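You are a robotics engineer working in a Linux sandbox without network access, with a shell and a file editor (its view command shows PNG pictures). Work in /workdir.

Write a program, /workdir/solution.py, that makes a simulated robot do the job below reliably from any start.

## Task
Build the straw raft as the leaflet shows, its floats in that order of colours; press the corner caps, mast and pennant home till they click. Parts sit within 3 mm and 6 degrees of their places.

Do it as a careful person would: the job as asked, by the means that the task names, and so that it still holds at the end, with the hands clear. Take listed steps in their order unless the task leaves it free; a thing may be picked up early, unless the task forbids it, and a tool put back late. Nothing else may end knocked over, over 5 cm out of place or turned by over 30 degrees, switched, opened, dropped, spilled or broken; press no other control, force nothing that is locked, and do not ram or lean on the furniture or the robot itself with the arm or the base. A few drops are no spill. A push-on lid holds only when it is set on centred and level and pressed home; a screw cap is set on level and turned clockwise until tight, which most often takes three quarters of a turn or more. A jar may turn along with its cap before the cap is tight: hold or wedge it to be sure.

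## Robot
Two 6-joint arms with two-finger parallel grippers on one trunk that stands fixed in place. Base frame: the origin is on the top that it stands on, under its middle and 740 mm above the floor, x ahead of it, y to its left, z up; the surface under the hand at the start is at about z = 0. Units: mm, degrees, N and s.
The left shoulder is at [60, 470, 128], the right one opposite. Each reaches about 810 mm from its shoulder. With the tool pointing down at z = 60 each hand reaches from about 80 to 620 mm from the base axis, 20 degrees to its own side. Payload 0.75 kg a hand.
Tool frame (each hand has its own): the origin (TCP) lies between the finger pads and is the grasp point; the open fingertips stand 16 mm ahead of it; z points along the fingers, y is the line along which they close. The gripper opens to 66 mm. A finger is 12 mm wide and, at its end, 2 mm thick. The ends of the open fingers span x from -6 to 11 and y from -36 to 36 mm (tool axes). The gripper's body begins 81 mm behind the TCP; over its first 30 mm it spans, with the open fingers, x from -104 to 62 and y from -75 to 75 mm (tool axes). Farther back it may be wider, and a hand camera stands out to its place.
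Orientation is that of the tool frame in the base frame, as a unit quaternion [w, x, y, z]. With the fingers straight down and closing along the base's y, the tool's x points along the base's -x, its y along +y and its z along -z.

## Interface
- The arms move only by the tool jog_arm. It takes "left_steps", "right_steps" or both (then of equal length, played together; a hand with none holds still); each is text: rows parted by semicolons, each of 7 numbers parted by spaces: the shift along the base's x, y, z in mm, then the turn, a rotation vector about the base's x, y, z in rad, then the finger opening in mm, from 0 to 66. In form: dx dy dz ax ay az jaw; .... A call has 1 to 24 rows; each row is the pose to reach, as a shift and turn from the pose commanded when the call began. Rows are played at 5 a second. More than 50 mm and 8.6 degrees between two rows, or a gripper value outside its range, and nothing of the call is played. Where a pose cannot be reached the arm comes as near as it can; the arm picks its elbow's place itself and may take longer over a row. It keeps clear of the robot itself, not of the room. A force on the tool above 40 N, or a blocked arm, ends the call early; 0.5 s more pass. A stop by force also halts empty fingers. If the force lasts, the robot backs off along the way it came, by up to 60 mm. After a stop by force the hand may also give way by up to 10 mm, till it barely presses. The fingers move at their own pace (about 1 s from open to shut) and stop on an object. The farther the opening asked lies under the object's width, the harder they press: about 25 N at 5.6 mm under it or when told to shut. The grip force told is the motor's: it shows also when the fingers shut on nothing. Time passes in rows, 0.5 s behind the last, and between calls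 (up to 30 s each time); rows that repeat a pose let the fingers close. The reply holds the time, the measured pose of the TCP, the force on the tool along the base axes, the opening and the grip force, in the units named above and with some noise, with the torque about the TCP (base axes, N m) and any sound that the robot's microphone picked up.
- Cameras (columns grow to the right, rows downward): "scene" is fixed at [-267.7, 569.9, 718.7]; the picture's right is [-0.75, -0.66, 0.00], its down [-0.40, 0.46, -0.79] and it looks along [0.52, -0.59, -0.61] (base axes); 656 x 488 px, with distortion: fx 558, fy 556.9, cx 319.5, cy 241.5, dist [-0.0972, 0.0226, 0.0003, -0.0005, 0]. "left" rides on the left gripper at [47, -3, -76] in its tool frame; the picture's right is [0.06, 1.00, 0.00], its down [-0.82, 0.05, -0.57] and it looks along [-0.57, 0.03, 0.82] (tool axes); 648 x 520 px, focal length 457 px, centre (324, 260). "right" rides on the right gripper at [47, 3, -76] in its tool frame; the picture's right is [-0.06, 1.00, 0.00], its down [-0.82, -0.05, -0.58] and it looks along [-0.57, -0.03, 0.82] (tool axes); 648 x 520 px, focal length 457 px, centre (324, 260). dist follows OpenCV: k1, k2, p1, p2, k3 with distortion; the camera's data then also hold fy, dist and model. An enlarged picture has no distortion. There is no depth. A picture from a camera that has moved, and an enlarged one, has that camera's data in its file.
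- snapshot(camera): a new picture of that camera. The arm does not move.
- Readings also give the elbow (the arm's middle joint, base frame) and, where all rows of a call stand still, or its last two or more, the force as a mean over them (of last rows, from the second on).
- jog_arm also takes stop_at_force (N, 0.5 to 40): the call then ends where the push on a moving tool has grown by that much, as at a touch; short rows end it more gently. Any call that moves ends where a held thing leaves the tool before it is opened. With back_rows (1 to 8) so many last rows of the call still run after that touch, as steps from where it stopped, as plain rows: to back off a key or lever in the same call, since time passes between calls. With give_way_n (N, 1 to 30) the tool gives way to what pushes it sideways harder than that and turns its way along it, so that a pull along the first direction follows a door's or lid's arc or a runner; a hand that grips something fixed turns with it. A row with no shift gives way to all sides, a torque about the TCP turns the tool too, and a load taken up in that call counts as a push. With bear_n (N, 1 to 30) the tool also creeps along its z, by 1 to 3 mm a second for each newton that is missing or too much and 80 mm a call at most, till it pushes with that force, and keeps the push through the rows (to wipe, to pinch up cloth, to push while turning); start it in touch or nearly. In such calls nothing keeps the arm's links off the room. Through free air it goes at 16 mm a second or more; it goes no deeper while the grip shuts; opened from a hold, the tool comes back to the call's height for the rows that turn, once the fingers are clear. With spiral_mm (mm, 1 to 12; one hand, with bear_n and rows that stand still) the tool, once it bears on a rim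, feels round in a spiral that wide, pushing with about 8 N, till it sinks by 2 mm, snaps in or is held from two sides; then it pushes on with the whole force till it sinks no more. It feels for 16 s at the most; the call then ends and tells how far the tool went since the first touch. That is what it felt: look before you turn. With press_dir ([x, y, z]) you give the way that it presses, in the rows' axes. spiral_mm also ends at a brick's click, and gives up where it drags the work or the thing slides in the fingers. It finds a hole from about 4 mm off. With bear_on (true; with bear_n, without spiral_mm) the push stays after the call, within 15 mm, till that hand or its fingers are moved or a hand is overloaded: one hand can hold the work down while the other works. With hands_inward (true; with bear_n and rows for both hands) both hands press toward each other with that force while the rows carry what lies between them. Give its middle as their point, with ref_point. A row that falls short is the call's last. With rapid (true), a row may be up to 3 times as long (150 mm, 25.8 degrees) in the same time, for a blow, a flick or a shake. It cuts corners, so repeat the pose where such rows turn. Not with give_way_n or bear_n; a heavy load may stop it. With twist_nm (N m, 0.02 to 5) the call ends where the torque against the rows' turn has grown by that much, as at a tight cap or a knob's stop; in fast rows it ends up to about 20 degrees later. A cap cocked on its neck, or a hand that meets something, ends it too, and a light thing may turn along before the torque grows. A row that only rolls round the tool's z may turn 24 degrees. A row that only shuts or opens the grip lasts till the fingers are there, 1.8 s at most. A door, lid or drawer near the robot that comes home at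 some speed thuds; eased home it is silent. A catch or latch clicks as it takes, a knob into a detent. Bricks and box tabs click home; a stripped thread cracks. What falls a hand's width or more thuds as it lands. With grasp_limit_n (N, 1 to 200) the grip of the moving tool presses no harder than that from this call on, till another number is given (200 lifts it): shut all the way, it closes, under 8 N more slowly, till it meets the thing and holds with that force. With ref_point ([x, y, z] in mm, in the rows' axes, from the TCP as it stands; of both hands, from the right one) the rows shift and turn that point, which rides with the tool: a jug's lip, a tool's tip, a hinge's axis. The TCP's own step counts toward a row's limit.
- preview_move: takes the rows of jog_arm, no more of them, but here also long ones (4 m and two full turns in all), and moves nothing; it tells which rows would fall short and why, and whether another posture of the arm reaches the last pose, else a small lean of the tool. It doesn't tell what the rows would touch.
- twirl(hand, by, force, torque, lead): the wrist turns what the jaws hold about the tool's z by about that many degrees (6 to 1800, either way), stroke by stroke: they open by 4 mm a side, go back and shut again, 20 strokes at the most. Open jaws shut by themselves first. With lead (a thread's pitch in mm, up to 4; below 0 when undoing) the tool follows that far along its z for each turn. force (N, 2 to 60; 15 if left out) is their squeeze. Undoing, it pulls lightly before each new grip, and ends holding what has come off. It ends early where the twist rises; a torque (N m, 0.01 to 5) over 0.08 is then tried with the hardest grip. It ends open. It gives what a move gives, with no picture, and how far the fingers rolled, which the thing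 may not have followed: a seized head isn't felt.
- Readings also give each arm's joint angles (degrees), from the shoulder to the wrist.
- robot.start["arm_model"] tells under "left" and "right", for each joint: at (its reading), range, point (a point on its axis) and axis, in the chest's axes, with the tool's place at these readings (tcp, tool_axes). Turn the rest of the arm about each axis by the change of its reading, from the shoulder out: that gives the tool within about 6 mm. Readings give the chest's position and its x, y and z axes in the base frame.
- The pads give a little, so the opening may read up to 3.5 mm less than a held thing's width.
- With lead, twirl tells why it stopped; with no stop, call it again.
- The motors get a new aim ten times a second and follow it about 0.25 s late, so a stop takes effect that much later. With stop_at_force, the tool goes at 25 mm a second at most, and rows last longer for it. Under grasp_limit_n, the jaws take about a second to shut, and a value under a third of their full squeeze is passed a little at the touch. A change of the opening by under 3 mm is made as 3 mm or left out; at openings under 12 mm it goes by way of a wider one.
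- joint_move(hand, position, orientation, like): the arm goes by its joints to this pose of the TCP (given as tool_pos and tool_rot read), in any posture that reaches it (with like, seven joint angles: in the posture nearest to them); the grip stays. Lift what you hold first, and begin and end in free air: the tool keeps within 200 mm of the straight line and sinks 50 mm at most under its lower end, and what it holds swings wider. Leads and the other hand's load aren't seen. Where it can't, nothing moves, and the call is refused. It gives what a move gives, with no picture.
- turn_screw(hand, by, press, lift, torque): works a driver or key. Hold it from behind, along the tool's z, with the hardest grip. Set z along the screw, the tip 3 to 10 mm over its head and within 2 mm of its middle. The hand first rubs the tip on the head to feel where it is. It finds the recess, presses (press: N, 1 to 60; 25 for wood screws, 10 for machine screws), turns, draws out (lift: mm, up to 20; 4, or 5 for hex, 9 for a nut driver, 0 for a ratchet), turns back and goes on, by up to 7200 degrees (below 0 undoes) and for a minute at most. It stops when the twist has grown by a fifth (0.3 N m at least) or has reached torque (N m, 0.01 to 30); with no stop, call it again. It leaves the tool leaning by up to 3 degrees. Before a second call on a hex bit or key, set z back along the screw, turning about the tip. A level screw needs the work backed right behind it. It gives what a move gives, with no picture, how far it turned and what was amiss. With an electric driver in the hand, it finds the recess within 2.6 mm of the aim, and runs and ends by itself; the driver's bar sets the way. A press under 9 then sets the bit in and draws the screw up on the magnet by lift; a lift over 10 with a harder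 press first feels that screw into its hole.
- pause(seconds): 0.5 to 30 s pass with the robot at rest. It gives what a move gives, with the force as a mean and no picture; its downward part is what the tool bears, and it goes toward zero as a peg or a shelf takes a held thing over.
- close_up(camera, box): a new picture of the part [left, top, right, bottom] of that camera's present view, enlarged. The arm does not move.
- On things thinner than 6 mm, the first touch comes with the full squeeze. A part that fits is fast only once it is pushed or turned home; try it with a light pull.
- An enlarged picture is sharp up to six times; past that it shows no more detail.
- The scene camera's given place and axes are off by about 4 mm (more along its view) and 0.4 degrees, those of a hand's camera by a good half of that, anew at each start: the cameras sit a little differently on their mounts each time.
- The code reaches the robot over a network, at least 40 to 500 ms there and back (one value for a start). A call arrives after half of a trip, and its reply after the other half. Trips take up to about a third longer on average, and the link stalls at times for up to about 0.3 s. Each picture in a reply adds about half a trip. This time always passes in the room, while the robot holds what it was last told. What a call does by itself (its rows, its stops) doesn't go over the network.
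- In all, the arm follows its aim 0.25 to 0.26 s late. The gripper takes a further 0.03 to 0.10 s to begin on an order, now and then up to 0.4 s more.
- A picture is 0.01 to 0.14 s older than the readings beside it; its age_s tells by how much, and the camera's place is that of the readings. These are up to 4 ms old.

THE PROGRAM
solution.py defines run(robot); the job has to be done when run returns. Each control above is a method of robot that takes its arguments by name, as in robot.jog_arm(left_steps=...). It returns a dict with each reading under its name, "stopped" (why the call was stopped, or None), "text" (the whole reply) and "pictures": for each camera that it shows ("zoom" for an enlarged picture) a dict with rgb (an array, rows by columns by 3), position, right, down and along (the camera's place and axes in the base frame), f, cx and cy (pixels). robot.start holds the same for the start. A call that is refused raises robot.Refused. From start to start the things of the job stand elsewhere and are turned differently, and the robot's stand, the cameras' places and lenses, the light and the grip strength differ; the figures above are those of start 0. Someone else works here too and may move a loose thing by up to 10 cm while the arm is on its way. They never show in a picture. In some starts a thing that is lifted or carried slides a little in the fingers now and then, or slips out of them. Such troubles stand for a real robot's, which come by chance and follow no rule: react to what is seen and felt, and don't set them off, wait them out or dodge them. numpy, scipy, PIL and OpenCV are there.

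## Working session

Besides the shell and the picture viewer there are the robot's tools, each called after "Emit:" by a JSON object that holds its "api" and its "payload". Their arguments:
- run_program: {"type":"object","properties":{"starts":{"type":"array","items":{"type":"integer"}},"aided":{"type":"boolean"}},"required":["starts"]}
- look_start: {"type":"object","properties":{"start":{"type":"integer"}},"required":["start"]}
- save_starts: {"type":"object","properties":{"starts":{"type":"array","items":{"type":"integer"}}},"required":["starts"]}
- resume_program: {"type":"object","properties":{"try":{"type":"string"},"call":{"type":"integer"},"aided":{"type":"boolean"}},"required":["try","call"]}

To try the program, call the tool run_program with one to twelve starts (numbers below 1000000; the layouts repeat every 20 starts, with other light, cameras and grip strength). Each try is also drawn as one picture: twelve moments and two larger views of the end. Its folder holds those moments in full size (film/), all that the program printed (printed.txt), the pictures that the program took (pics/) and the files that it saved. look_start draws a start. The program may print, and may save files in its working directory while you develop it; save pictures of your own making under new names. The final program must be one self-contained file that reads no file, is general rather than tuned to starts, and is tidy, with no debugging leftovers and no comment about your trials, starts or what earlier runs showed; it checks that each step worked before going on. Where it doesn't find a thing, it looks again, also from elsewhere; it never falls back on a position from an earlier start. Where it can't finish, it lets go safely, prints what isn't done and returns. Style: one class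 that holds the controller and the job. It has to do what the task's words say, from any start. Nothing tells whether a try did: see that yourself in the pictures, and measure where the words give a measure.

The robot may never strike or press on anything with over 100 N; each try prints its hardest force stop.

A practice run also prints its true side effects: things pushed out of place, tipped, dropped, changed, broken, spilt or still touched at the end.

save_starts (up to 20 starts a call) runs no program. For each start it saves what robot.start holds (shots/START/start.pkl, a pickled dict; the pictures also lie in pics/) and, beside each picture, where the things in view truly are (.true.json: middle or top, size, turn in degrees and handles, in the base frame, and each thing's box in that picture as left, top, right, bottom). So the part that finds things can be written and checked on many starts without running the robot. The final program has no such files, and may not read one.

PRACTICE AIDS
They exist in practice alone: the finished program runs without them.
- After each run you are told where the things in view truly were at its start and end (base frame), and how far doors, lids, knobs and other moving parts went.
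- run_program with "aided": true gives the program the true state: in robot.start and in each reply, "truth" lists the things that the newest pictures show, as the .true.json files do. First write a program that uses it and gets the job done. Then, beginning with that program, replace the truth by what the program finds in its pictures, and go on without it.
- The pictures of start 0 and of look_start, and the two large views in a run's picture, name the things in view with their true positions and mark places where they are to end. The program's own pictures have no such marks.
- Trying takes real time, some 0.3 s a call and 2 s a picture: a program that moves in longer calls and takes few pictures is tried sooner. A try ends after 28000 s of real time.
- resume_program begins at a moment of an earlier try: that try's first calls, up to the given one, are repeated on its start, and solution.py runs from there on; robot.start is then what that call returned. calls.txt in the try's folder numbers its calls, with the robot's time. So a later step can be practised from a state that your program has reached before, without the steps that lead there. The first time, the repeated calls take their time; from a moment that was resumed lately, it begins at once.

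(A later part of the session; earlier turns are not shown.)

Emit:
{"api": "run_program", "payload": {"starts": [105,107,112,113,114,115,116,117,118,119]}}

```text
start 105: the program ran to its end; ended at 997 s after 987 calls; force stops 0; side effects: none; picture: runs/028_start105/film.png
truly, at the start (base frame, mm): red float middle [195.0, 250.0, 23.0], turned -90.0 degrees; yellow float middle [281.0, 250.0, 23.0], turned -90.0 degrees; blue float middle [152.0, 250.0, 23.0], turned -90.0 degrees; blue float middle [324.0, 250.0, 23.0], turned -90.0 degrees; yellow float middle [367.0, 250.0, 23.0], turned -90.0 degrees; red float middle [238.0, 250.0, 23.0], turned -90.0 degrees; green clamp bar middle [411.0, -65.0, 10.0], turned 1.0 degrees; green clamp bar middle [285.0, -205.0, 27.0], turned -90.0 degrees; brown deck middle [315.0, -400.0, 11.0], turned 173.0 degrees; orange life ring middle [65.0, -165.0, 6.0], turned 172.0 degrees; striped sail middle [335.0, -330.0, 54.0], turned 0.0 degrees; black corner cap middle [110.0, -60.0, 9.0], turned -33.0 degrees; black corner cap middle [104.0, 208.0, 9.0], turned -105.0 degrees; black corner cap middle [78.0, -56.0, 9.0], turned -175.0 degrees; black corner cap middle [428.0, -267.0, 9.0], turned 21.0 degrees; purple mast middle [240.0, -335.0, 84.0], turned -90.0 degrees
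truly, at the end (base frame, mm): red float middle [344.0, 0.0, 23.0], turned -90.0 degrees; yellow float middle [318.0, 0.0, 23.0], turned -90.0 degrees; blue float middle [292.0, 2.0, 23.0], turned -90.0 degrees; blue float middle [267.0, 0.0, 23.0], turned -91.0 degrees; yellow float middle [240.0, 1.0, 23.0], turned -90.0 degrees; red float middle [215.0, 2.0, 23.0], turned -90.0 degrees; green clamp bar middle [280.0, 91.0, 40.0], turned 90.0 degrees; green clamp bar middle [278.0, -91.0, 40.0], turned -90.0 degrees; brown deck middle [279.0, -1.0, 49.0], turned -90.0 degrees; orange life ring middle [279.0, 43.0, 49.0], turned 174.0 degrees; striped sail middle [278.0, -25.0, 125.0], turned 90.0 degrees; black corner cap middle [366.0, -91.0, 47.0], turned 70.0 degrees; black corner cap middle [367.0, 91.0, 47.0], turned -91.0 degrees; black corner cap middle [192.0, -90.0, 47.0], turned -82.0 degrees; black corner cap middle [193.0, 92.0, 47.0], turned -118.0 degrees; purple mast middle [278.0, -26.0, 119.0], turned 140.0 degrees
Trying again: the mast caught 16 mm above its seat.
Trying again: the sail caught 113 mm above its seat.
Trying again: the sail caught 113 mm above its seat.
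The parts measure up to 4.0 mm and 0.7 degrees from their places.
Not done: red float.

start 107: the program ran to its end; ended at 889 s after 897 calls; force stops 0; side effects: none; picture: runs/028_start107/film.png
truly, at the start (base frame, mm): red float middle [295.0, 250.0, 23.0], turned -90.0 degrees; yellow float middle [381.0, 250.0, 23.0], turned -90.0 degrees; blue float middle [252.0, 250.0, 23.0], turned -90.0 degrees; blue float middle [424.0, 250.0, 23.0], turned -90.0 degrees; yellow float middle [467.0, 250.0, 23.0], turned -90.0 degrees; red float middle [338.0, 250.0, 23.0], turned -90.0 degrees; green clamp bar middle [385.0, -155.0, 27.0], turned -90.0 degrees; green clamp bar middle [385.0, -205.0, 27.0], turned -90.0 degrees; brown deck middle [385.0, -268.0, 28.0], turned 0.0 degrees; orange life ring middle [124.0, -36.0, 6.0], turned -42.0 degrees; striped sail middle [435.0, -330.0, 54.0], turned 0.0 degrees; black corner cap middle [349.0, 129.0, 18.0], turned -176.0 degrees; black corner cap middle [196.0, -31.0, 9.0], turned -118.0 degrees; black corner cap middle [182.0, 194.0, 9.0], turned -123.0 degrees; black corner cap middle [254.0, -158.0, 18.0], turned 86.0 degrees; purple mast middle [340.0, -335.0, 84.0], turned -90.0 degrees
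truly, at the end (base frame, mm): red float middle [314.0, 3.0, 23.0], turned -90.0 degrees; yellow float middle [340.0, 2.0, 23.0], turned -90.0 degrees; blue float middle [365.0, 3.0, 23.0], turned -90.0 degrees; blue float middle [392.0, 2.0, 23.0], turned -90.0 degrees; yellow float middle [418.0, 2.0, 23.0], turned -90.0 degrees; red float middle [444.0, 2.0, 23.0], turned -90.0 degrees; green clamp bar middle [378.0, 92.0, 40.0], turned -90.0 degrees; green clamp bar middle [378.0, -90.0, 40.0], turned -90.0 degrees; brown deck middle [377.0, 1.0, 49.0], turned -90.0 degrees; orange life ring middle [377.0, 45.0, 49.0], turned -63.0 degrees; striped sail middle [377.0, -24.0, 125.0], turned 90.0 degrees; black corner cap middle [466.0, 93.0, 47.0], turned -177.0 degrees; black corner cap middle [465.0, -89.0, 47.0], turned -145.0 degrees; black corner cap middle [292.0, 93.0, 47.0], turned -126.0 degrees; black corner cap middle [291.0, -89.0, 47.0], turned 85.0 degrees; purple mast middle [377.0, -24.0, 119.0], turned -86.0 degrees
The parts measure up to 1.0 mm and 0.7 degrees from their places.
The raft is built.

start 112: the program ran to its end; ended at 1098 s after 1033 calls; force stops 0; side effects: none; picture: runs/028_start112/film.png
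truly, at the start (base frame, mm): red float middle [295.0, 250.0, 23.0], turned -90.0 degrees; yellow float middle [381.0, 250.0, 23.0], turned -90.0 degrees; blue float middle [252.0, 250.0, 23.0], turned -90.0 degrees; blue float middle [424.0, 250.0, 23.0], turned -90.0 degrees; yellow float middle [467.0, 250.0, 23.0], turned -90.0 degrees; red float middle [338.0, 250.0, 23.0], turned -90.0 degrees; green clamp bar middle [385.0, -155.0, 27.0], turned -90.0 degrees; green clamp bar middle [351.0, -423.0, 10.0], turned 97.0 degrees; brown deck middle [411.0, -272.0, 28.0], turned -177.0 degrees; orange life ring middle [97.0, -30.0, 6.0], turned -100.0 degrees; striped sail middle [435.0, -330.0, 54.0], turned 0.0 degrees; black corner cap middle [216.0, 19.0, 9.0], turned 95.0 degrees; black corner cap middle [396.0, -190.0, 18.0], turned 154.0 degrees; black corner cap middle [214.0, -338.0, 9.0], turned 158.0 degrees; black corner cap middle [195.0, -21.0, 9.0], turned -107.0 degrees; purple mast middle [340.0, -335.0, 84.0], turned -90.0 degrees
truly, at the end (base frame, mm): red float middle [315.0, 1.0, 23.0], turned -90.0 degrees; yellow float middle [341.0, 1.0, 23.0], turned -90.0 degrees; blue float middle [367.0, 1.0, 23.0], turned -90.0 degrees; blue float middle [393.0, 1.0, 23.0], turned -90.0 degrees; yellow float middle [419.0, 1.0, 23.0], turned -90.0 degrees; red float middle [445.0, 1.0, 23.0], turned -90.0 degrees; green clamp bar middle [379.0, -91.0, 40.0], turned -90.0 degrees; green clamp bar middle [379.0, 91.0, 40.0], turned 90.0 degrees; brown deck middle [379.0, -1.0, 49.0], turned -90.0 degrees; orange life ring middle [378.0, 43.0, 49.0], turned -15.0 degrees; striped sail middle [379.0, -26.0, 125.0], turned 87.0 degrees; black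 corner cap middle [467.0, 91.0, 47.0], turned 59.0 degrees; black corner cap middle [293.0, -90.0, 47.0], turned 173.0 degrees; black corner cap middle [467.0, -91.0, 47.0], turned 157.0 degrees; black corner cap middle [293.0, 92.0, 47.0], turned -92.0 degrees; purple mast middle [379.0, -26.0, 119.0], turned -103.0 degrees
Trying again: the cap has not clicked.
Trying again: the cap is no longer where it was.
Trying again: the ring sits 2.5 mm and 2 degrees off.
Trying again: the mast was not gripped.
The parts measure up to 1.4 mm and 3.0 degrees from their places.
The raft is built.

start 113: the program ran to its end; ended at 1089 s after 981 calls; force stops 0; side effects: none; picture: runs/028_start113/film.png
truly, at the start (base frame, mm): red float middle [295.0, 350.0, 23.0], turned -90.0 degrees; yellow float middle [381.0, 350.0, 23.0], turned -90.0 degrees; blue float middle [252.0, 350.0, 23.0], turned -90.0 degrees; blue float middle [424.0, 350.0, 23.0], turned -90.0 degrees; yellow float middle [467.0, 350.0, 23.0], turned -90.0 degrees; red float middle [338.0, 350.0, 23.0], turned -90.0 degrees; green clamp bar middle [240.0, 57.0, 19.0], turned 172.0 degrees; green clamp bar middle [385.0, -105.0, 27.0], turned -90.0 degrees; brown deck middle [385.0, -168.0, 28.0], turned 0.0 degrees; orange life ring middle [240.0, -313.0, 6.0], turned 36.0 degrees; striped sail middle [435.0, -230.0, 54.0], turned 0.0 degrees; black corner cap middle [195.0, 18.0, 9.0], turned 171.0 degrees; black corner cap middle [152.0, -158.0, 9.0], turned -46.0 degrees; black corner cap middle [192.0, 339.0, 9.0], turned 49.0 degrees; black corner cap middle [509.0, 6.0, 9.0], turned -43.0 degrees; purple mast middle [340.0, -235.0, 84.0], turned -90.0 degrees
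truly, at the end (base frame, mm): red float middle [313.0, 106.0, 23.0], turned -90.0 degrees; yellow float middle [339.0, 107.0, 23.0], turned -90.0 degrees; blue float middle [391.0, 106.0, 23.0], turned -90.0 degrees; blue float middle [365.0, 106.0, 23.0], turned -90.0 degrees; yellow float middle [417.0, 107.0, 23.0], turned -90.0 degrees; red float middle [443.0, 106.0, 23.0], turned -90.0 degrees; green clamp bar middle [378.0, 196.0, 40.0], turned -90.0 degrees; green clamp bar middle [378.0, 14.0, 40.0], turned -90.0 degrees; brown deck middle [377.0, 105.0, 49.0], turned -90.0 degrees; orange life ring middle [377.0, 148.0, 49.0], turned -27.0 degrees; striped sail middle [377.0, 80.0, 125.0], turned 90.0 degrees; black corner cap middle [465.0, 15.0, 47.0], turned -154.0 degrees; black corner cap middle [291.0, 15.0, 47.0], turned -53.0 degrees; black corner cap middle [465.0, 197.0, 47.0], turned 68.0 degrees; black corner cap middle [291.0, 197.0, 47.0], turned -83.0 degrees; purple mast middle [377.0, 80.0, 119.0], turned -105.0 degrees
Trying again: the cap was not gripped.
Trying again: the cap was not gripped.
The parts measure up to 1.2 mm and 1.1 degrees from their places.
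The raft is built.

start 114: the program ran to its end; ended at 965 s after 928 calls; force stops 0; side effects: none; picture: runs/028_start114/film.png
truly, at the start (base frame, mm): red float middle [245.0, 300.0, 23.0], turned -90.0 degrees; yellow float middle [331.0, 300.0, 23.0], turned -90.0 degrees; blue float middle [202.0, 300.0, 23.0], turned -90.0 degrees; blue float middle [374.0, 300.0, 23.0], turned -90.0 degrees; yellow float middle [417.0, 300.0, 23.0], turned -90.0 degrees; red float middle [288.0, 300.0, 23.0], turned -90.0 degrees; green clamp bar middle [335.0, -105.0, 27.0], turned -90.0 degrees; green clamp bar middle [335.0, -155.0, 27.0], turned -90.0 degrees; brown deck middle [411.0, -374.0, 16.0], turned 151.0 degrees; orange life ring middle [162.0, -283.0, 10.0], turned -136.0 degrees; striped sail middle [385.0, -280.0, 54.0], turned 0.0 degrees; black corner cap middle [104.0, -128.0, 9.0], turned -52.0 degrees; black corner cap middle [155.0, -138.0, 9.0], turned 103.0 degrees; black corner cap middle [151.0, -78.0, 9.0], turned 107.0 degrees; black corner cap middle [177.0, 63.0, 18.0], turned -122.0 degrees; purple mast middle [290.0, -285.0, 84.0], turned -90.0 degrees
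truly, at the end (base frame, mm): red float middle [393.0, 51.0, 23.0], turned -90.0 degrees; yellow float middle [368.0, 51.0, 23.0], turned 90.0 degrees; blue float middle [316.0, 51.0, 23.0], turned 90.0 degrees; blue float middle [342.0, 50.0, 23.0], turned -90.0 degrees; yellow float middle [290.0, 51.0, 23.0], turned -90.0 degrees; red float middle [263.0, 51.0, 23.0], turned -90.0 degrees; green clamp bar middle [328.0, 141.0, 40.0], turned -90.0 degrees; green clamp bar middle [328.0, -41.0, 40.0], turned -90.0 degrees; brown deck middle [327.0, 49.0, 49.0], turned -90.0 degrees; orange life ring middle [327.0, 93.0, 49.0], turned 120.0 degrees; striped sail middle [328.0, 24.0, 125.0], turned 90.0 degrees; black corner cap middle [241.0, -40.0, 47.0], turned -72.0 degrees; black corner cap middle [415.0, -41.0, 47.0], turned 80.0 degrees; black corner cap middle [416.0, 141.0, 47.0], turned 147.0 degrees; black corner cap middle [242.0, 142.0, 47.0], turned -101.0 degrees; purple mast middle [327.0, 24.0, 119.0], turned -92.0 degrees
Trying again: the right arm does not reach the place.
The parts measure up to 1.3 mm and 0.9 degrees from their places.
The raft is built.

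start 115: the program ran to its end; ended at 893 s after 893 calls; force stops 0; side effects: none; picture: runs/028_start115/film.png
truly, at the start (base frame, mm): red float middle [295.0, 250.0, 23.0], turned -90.0 degrees; yellow float middle [381.0, 250.0, 23.0], turned -90.0 degrees; blue float middle [252.0, 250.0, 23.0], turned -90.0 degrees; blue float middle [424.0, 250.0, 23.0], turned -90.0 degrees; yellow float middle [467.0, 250.0, 23.0], turned -90.0 degrees; red float middle [338.0, 250.0, 23.0], turned -90.0 degrees; green clamp bar middle [200.0, -334.0, 17.0], turned 87.0 degrees; green clamp bar middle [339.0, -168.0, 27.0], turned -66.0 degrees; brown deck middle [385.0, -268.0, 28.0], turned 0.0 degrees; orange life ring middle [135.0, -141.0, 6.0], turned 84.0 degrees; striped sail middle [435.0, -330.0, 54.0], turned 0.0 degrees; black corner cap middle [212.0, -25.0, 9.0], turned -73.0 degrees; black corner cap middle [203.0, 80.0, 9.0], turned 64.0 degrees; black corner cap middle [178.0, 248.0, 9.0], turned 24.0 degrees; black corner cap middle [201.0, -279.0, 9.0], turned -102.0 degrees; purple mast middle [340.0, -335.0, 84.0], turned -90.0 degrees
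truly, at the end (base frame, mm): red float middle [312.0, 3.0, 23.0], turned -90.0 degrees; yellow float middle [339.0, 4.0, 23.0], turned -90.0 degrees; blue float middle [364.0, 4.0, 23.0], turned -90.0 degrees; blue float middle [390.0, 3.0, 23.0], turned -90.0 degrees; yellow float middle [416.0, 3.0, 23.0], turned -90.0 degrees; red float middle [442.0, 3.0, 23.0], turned -90.0 degrees; green clamp bar middle [377.0, -89.0, 40.0], turned 90.0 degrees; green clamp bar middle [377.0, 93.0, 40.0], turned -90.0 degrees; brown deck middle [376.0, 2.0, 49.0], turned -90.0 degrees; orange life ring middle [376.0, 46.0, 49.0], turned 103.0 degrees; striped sail middle [376.0, -23.0, 125.0], turned 88.0 degrees; black corner cap middle [464.0, -88.0, 47.0], turned -61.0 degrees; black corner cap middle [464.0, 94.0, 47.0], turned 84.0 degrees; black corner cap middle [290.0, 94.0, 47.0], turned 5.0 degrees; black corner cap middle [290.0, -88.0, 47.0], turned -99.0 degrees; purple mast middle [376.0, -23.0, 119.0], turned -32.0 degrees
The parts measure up to 1.3 mm and 1.9 degrees from their places.
The raft is built.

start 116: the program ran to its end; ended at 903 s after 900 calls; force stops 0; side effects: none; picture: runs/028_start116/film.png
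truly, at the start (base frame, mm): red float middle [195.0, 250.0, 23.0], turned -90.0 degrees; yellow float middle [281.0, 250.0, 23.0], turned -90.0 degrees; blue float middle [152.0, 250.0, 23.0], turned -90.0 degrees; blue float middle [324.0, 250.0, 23.0], turned -90.0 degrees; yellow float middle [367.0, 250.0, 23.0], turned -90.0 degrees; red float middle [238.0, 250.0, 23.0], turned -90.0 degrees; green clamp bar middle [285.0, -155.0, 27.0], turned -90.0 degrees; green clamp bar middle [60.0, -198.0, 15.0], turned -86.0 degrees; brown deck middle [285.0, -268.0, 28.0], turned 0.0 degrees; orange life ring middle [152.0, -160.0, 15.0], turned -90.0 degrees; striped sail middle [335.0, -330.0, 54.0], turned 0.0 degrees; black corner cap middle [93.0, 4.0, 9.0], turned 52.0 degrees; black corner cap middle [101.0, -62.0, 9.0], turned 150.0 degrees; black corner cap middle [59.0, -135.0, 9.0], turned 45.0 degrees; black corner cap middle [133.0, 81.0, 18.0], turned 120.0 degrees; purple mast middle [240.0, -335.0, 84.0], turned -90.0 degrees
truly, at the end (base frame, mm): red float middle [344.0, -2.0, 23.0], turned -90.0 degrees; yellow float middle [318.0, -2.0, 23.0], turned -90.0 degrees; blue float middle [292.0, -2.0, 23.0], turned -90.0 degrees; blue float middle [266.0, -1.0, 23.0], turned -90.0 degrees; yellow float middle [240.0, -2.0, 23.0], turned -90.0 degrees; red float middle [214.0, -2.0, 23.0], turned -90.0 degrees; green clamp bar middle [278.0, -94.0, 40.0], turned -90.0 degrees; green clamp bar middle [278.0, 88.0, 40.0], turned 90.0 degrees; brown deck middle [277.0, -4.0, 49.0], turned -90.0 degrees; orange life ring middle [277.0, 41.0, 49.0], turned -101.0 degrees; striped sail middle [277.0, -28.0, 125.0], turned 90.0 degrees; black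 corner cap middle [192.0, 89.0, 47.0], turned -5.0 degrees; black corner cap middle [192.0, -93.0, 47.0], turned -142.0 degrees; black corner cap middle [366.0, -94.0, 47.0], turned 23.0 degrees; black corner cap middle [366.0, 88.0, 47.0], turned 134.0 degrees; purple mast middle [277.0, -29.0, 119.0], turned 134.0 degrees
Trying again: the sail sits 0.8 mm and 5 degrees off.
The parts measure up to 1.5 mm and 0.8 degrees from their places.
The raft is built.

start 117: the program ran to its end; ended at 1377 s after 919 calls; force stops 0; side effects: none; picture: runs/028_start117/film.png
truly, at the start (base frame, mm): red float middle [245.0, 300.0, 23.0], turned -90.0 degrees; yellow float middle [331.0, 300.0, 23.0], turned -90.0 degrees; blue float middle [202.0, 300.0, 23.0], turned -90.0 degrees; blue float middle [374.0, 300.0, 23.0], turned -90.0 degrees; yellow float middle [417.0, 300.0, 23.0], turned -90.0 degrees; red float middle [288.0, 300.0, 23.0], turned -90.0 degrees; green clamp bar middle [335.0, -105.0, 27.0], turned -90.0 degrees; green clamp bar middle [335.0, -155.0, 27.0], turned -90.0 degrees; brown deck middle [276.0, -341.0, 11.0], turned 2.0 degrees; orange life ring middle [196.0, -265.0, 15.0], turned -70.0 degrees; striped sail middle [385.0, -280.0, 54.0], turned 0.0 degrees; black corner cap middle [195.0, 48.0, 18.0], turned 147.0 degrees; black corner cap middle [186.0, -155.0, 18.0], turned 123.0 degrees; black corner cap middle [159.0, 91.0, 9.0], turned 12.0 degrees; black corner cap middle [141.0, -107.0, 9.0], turned -69.0 degrees; purple mast middle [290.0, -285.0, 84.0], turned -90.0 degrees
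truly, at the end (base frame, mm): red float middle [395.0, 52.0, 23.0], turned -90.0 degrees; yellow float middle [291.0, 51.0, 23.0], turned 90.0 degrees; blue float middle [343.0, 52.0, 23.0], turned -90.0 degrees; blue float middle [317.0, 52.0, 23.0], turned -90.0 degrees; yellow float middle [369.0, 52.0, 23.0], turned -90.0 degrees; red float middle [265.0, 52.0, 23.0], turned -90.0 degrees; green clamp bar middle [330.0, 142.0, 40.0], turned -90.0 degrees; green clamp bar middle [329.0, -40.0, 40.0], turned -90.0 degrees; brown deck middle [329.0, 50.0, 49.0], turned -90.0 degrees; orange life ring middle [329.0, 94.0, 49.0], turned -88.0 degrees; striped sail middle [329.0, 26.0, 125.0], turned 89.0 degrees; black corner cap middle [417.0, -40.0, 47.0], turned 112.0 degrees; black corner cap middle [243.0, -39.0, 47.0], turned 110.0 degrees; black corner cap middle [417.0, 142.0, 47.0], turned -16.0 degrees; black corner cap middle [243.0, 143.0, 47.0], turned -73.0 degrees; purple mast middle [329.0, 25.0, 119.0], turned -93.0 degrees
Trying again: the cap is no longer where it was.
The parts measure up to 1.5 mm and 0.7 degrees from their places.
The raft is built.

start 118: the program ran to its end; ended at 1147 s after 948 calls; force stops 0; side effects: none; picture: runs/028_start118/film.png
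truly, at the start (base frame, mm): red float middle [295.0, 350.0, 23.0], turned -90.0 degrees; yellow float middle [381.0, 350.0, 23.0], turned -90.0 degrees; blue float middle [252.0, 350.0, 23.0], turned -90.0 degrees; blue float middle [424.0, 350.0, 23.0], turned -90.0 degrees; yellow float middle [467.0, 350.0, 23.0], turned -90.0 degrees; red float middle [338.0, 350.0, 23.0], turned -90.0 degrees; green clamp bar middle [302.0, -294.0, 10.0], turned 98.0 degrees; green clamp bar middle [367.0, -53.0, 27.0], turned 77.0 degrees; brown deck middle [385.0, -168.0, 28.0], turned 0.0 degrees; orange life ring middle [233.0, -83.0, 15.0], turned -80.0 degrees; striped sail middle [435.0, -230.0, 54.0], turned 0.0 degrees; black corner cap middle [259.0, 219.0, 18.0], turned 135.0 degrees; black corner cap middle [197.0, 59.0, 9.0], turned 102.0 degrees; black corner cap middle [207.0, 150.0, 9.0], turned -88.0 degrees; purple mast middle [340.0, -235.0, 84.0], turned -90.0 degrees; pink pennant middle [250.0, -155.0, 21.0], turned -90.0 degrees
truly, at the end (base frame, mm): red float middle [314.0, 101.0, 23.0], turned -90.0 degrees; yellow float middle [418.0, 101.0, 23.0], turned -90.0 degrees; blue float middle [366.0, 101.0, 23.0], turned -90.0 degrees; blue float middle [392.0, 101.0, 23.0], turned -90.0 degrees; yellow float middle [340.0, 101.0, 23.0], turned -90.0 degrees; red float middle [444.0, 100.0, 23.0], turned -90.0 degrees; green clamp bar middle [378.0, 9.0, 40.0], turned 90.0 degrees; green clamp bar middle [379.0, 191.0, 40.0], turned 90.0 degrees; brown deck middle [378.0, 100.0, 49.0], turned -90.0 degrees; orange life ring middle [378.0, 144.0, 49.0], turned -44.0 degrees; striped sail middle [378.0, 75.0, 125.0], turned 87.0 degrees; black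 corner cap middle [466.0, 191.0, 47.0], turned 141.0 degrees; black corner cap middle [466.0, 9.0, 47.0], turned 128.0 degrees; black corner cap middle [292.0, 192.0, 47.0], turned -96.0 degrees; black corner cap middle [292.0, 10.0, 47.0], turned 161.0 degrees; purple mast middle [378.0, 75.0, 119.0], turned -41.0 degrees
Trying again: the bar caught 17 mm above its seat.
Trying again: the deck slipped out of the right hand.
The parts measure up to 1.5 mm and 3.2 degrees from their places.
The raft is built.

start 119: the program ran to its end; ended at 823 s after 737 calls; force stops 0; side effects: none; picture: runs/028_start119/film.png
truly, at the start (base frame, mm): red float middle [245.0, 300.0, 23.0], turned -90.0 degrees; yellow float middle [331.0, 300.0, 23.0], turned -90.0 degrees; blue float middle [202.0, 300.0, 23.0], turned -90.0 degrees; blue float middle [374.0, 300.0, 23.0], turned -90.0 degrees; yellow float middle [417.0, 300.0, 23.0], turned -90.0 degrees; red float middle [288.0, 300.0, 23.0], turned -90.0 degrees; green clamp bar middle [420.0, -334.0, 13.0], turned -97.0 degrees; green clamp bar middle [194.0, -97.0, 21.0], turned -91.0 degrees; brown deck middle [136.0, -257.0, 16.0], turned -101.0 degrees; orange life ring middle [391.0, -358.0, 6.0], turned 3.0 degrees; striped sail middle [385.0, -280.0, 54.0], turned 0.0 degrees; black corner cap middle [159.0, 279.0, 9.0], turned -4.0 degrees; black corner cap middle [149.0, -19.0, 9.0], turned -30.0 degrees; black corner cap middle [314.0, -218.0, 18.0], turned 163.0 degrees; black corner cap middle [207.0, -59.0, 18.0], turned 8.0 degrees; purple mast middle [290.0, -285.0, 84.0], turned -90.0 degrees
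truly, at the end (base frame, mm): red float middle [394.0, 50.0, 23.0], turned -90.0 degrees; yellow float middle [290.0, 50.0, 23.0], turned -90.0 degrees; blue float middle [342.0, 51.0, 23.0], turned -90.0 degrees; blue float middle [316.0, 51.0, 23.0], turned -90.0 degrees; yellow float middle [368.0, 51.0, 23.0], turned -90.0 degrees; red float middle [264.0, 49.0, 23.0], turned -90.0 degrees; green clamp bar middle [329.0, -41.0, 40.0], turned 90.0 degrees; green clamp bar middle [329.0, 141.0, 40.0], turned 90.0 degrees; brown deck middle [137.0, -257.0, 16.0], turned -104.0 degrees; orange life ring middle [391.0, -358.0, 6.0], turned 3.0 degrees; striped sail middle [385.0, -280.0, 54.0], turned 0.0 degrees; black corner cap middle [242.0, 141.0, 47.0], turned -47.0 degrees; black corner cap middle [416.0, 141.0, 47.0], turned 10.0 degrees; black corner cap middle [242.0, -41.0, 47.0], turned -172.0 degrees; black corner cap middle [416.0, -41.0, 47.0], turned 7.0 degrees; purple mast middle [290.0, -285.0, 84.0], turned -90.0 degrees
Trying again: the deck lies the other way round.
Trying again: the deck lies the other way round.
Trying again: the deck slid in the right hand.
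Trying again: the deck lies the other way round.
Trying again: the right arm cannot get out of the way.
Trying again: the right arm cannot get out of the way.
Trying again: the right arm cannot get out of the way.
Trying again: the right arm cannot get out of the way.
Trying again: the right arm cannot get out of the way.
Trying again: the deck lies the other way round.
Trying again: the right arm cannot get out of the way.
Trying again: the right arm cannot get out of the way.
Stopped: the deck would not go in.
Not done: deck, ring, mast, sail, pennant.
```

```bash
cd /workdir && wc -l src/*.py solution.py && ls runs | tail -15 && ls runs/028_start119 | head -20 && cat runs/028_start119/printed.txt | head -40
```

```text
    19 src/0_head.py
   245 src/a_geom.py
   282 src/b_vision.py
   184 src/c_kit.py
   114 src/d_arm.py
  1080 src/e_job.py
  1934 solution.py
  3858 total
027_start212
027_start214
027_start215
027_start217
027_start218
028_start105
028_start107
028_start112
028_start113
028_start114
028_start115
028_start116
028_start117
028_start118
028_start119
calls.txt
film
film.png
pics
printed.txt
solution.py
Trying again: the deck lies the other way round.
Trying again: the deck lies the other way round.
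Trying again: the deck slid in the right hand.
Trying again: the deck lies the other way round.
Trying again: the right arm cannot get out of the way.
Trying again: the right arm cannot get out of the way.
Trying again: the right arm cannot get out of the way.
Trying again: the right arm cannot get out of the way.
Trying again: the right arm cannot get out of the way.
Trying again: the deck lies the other way round.
Trying again: the right arm cannot get out of the way.
Trying again: the right arm cannot get out of the way.
Stopped: the deck would not go in.
Not done: deck, ring, mast, sail, pennant.
```

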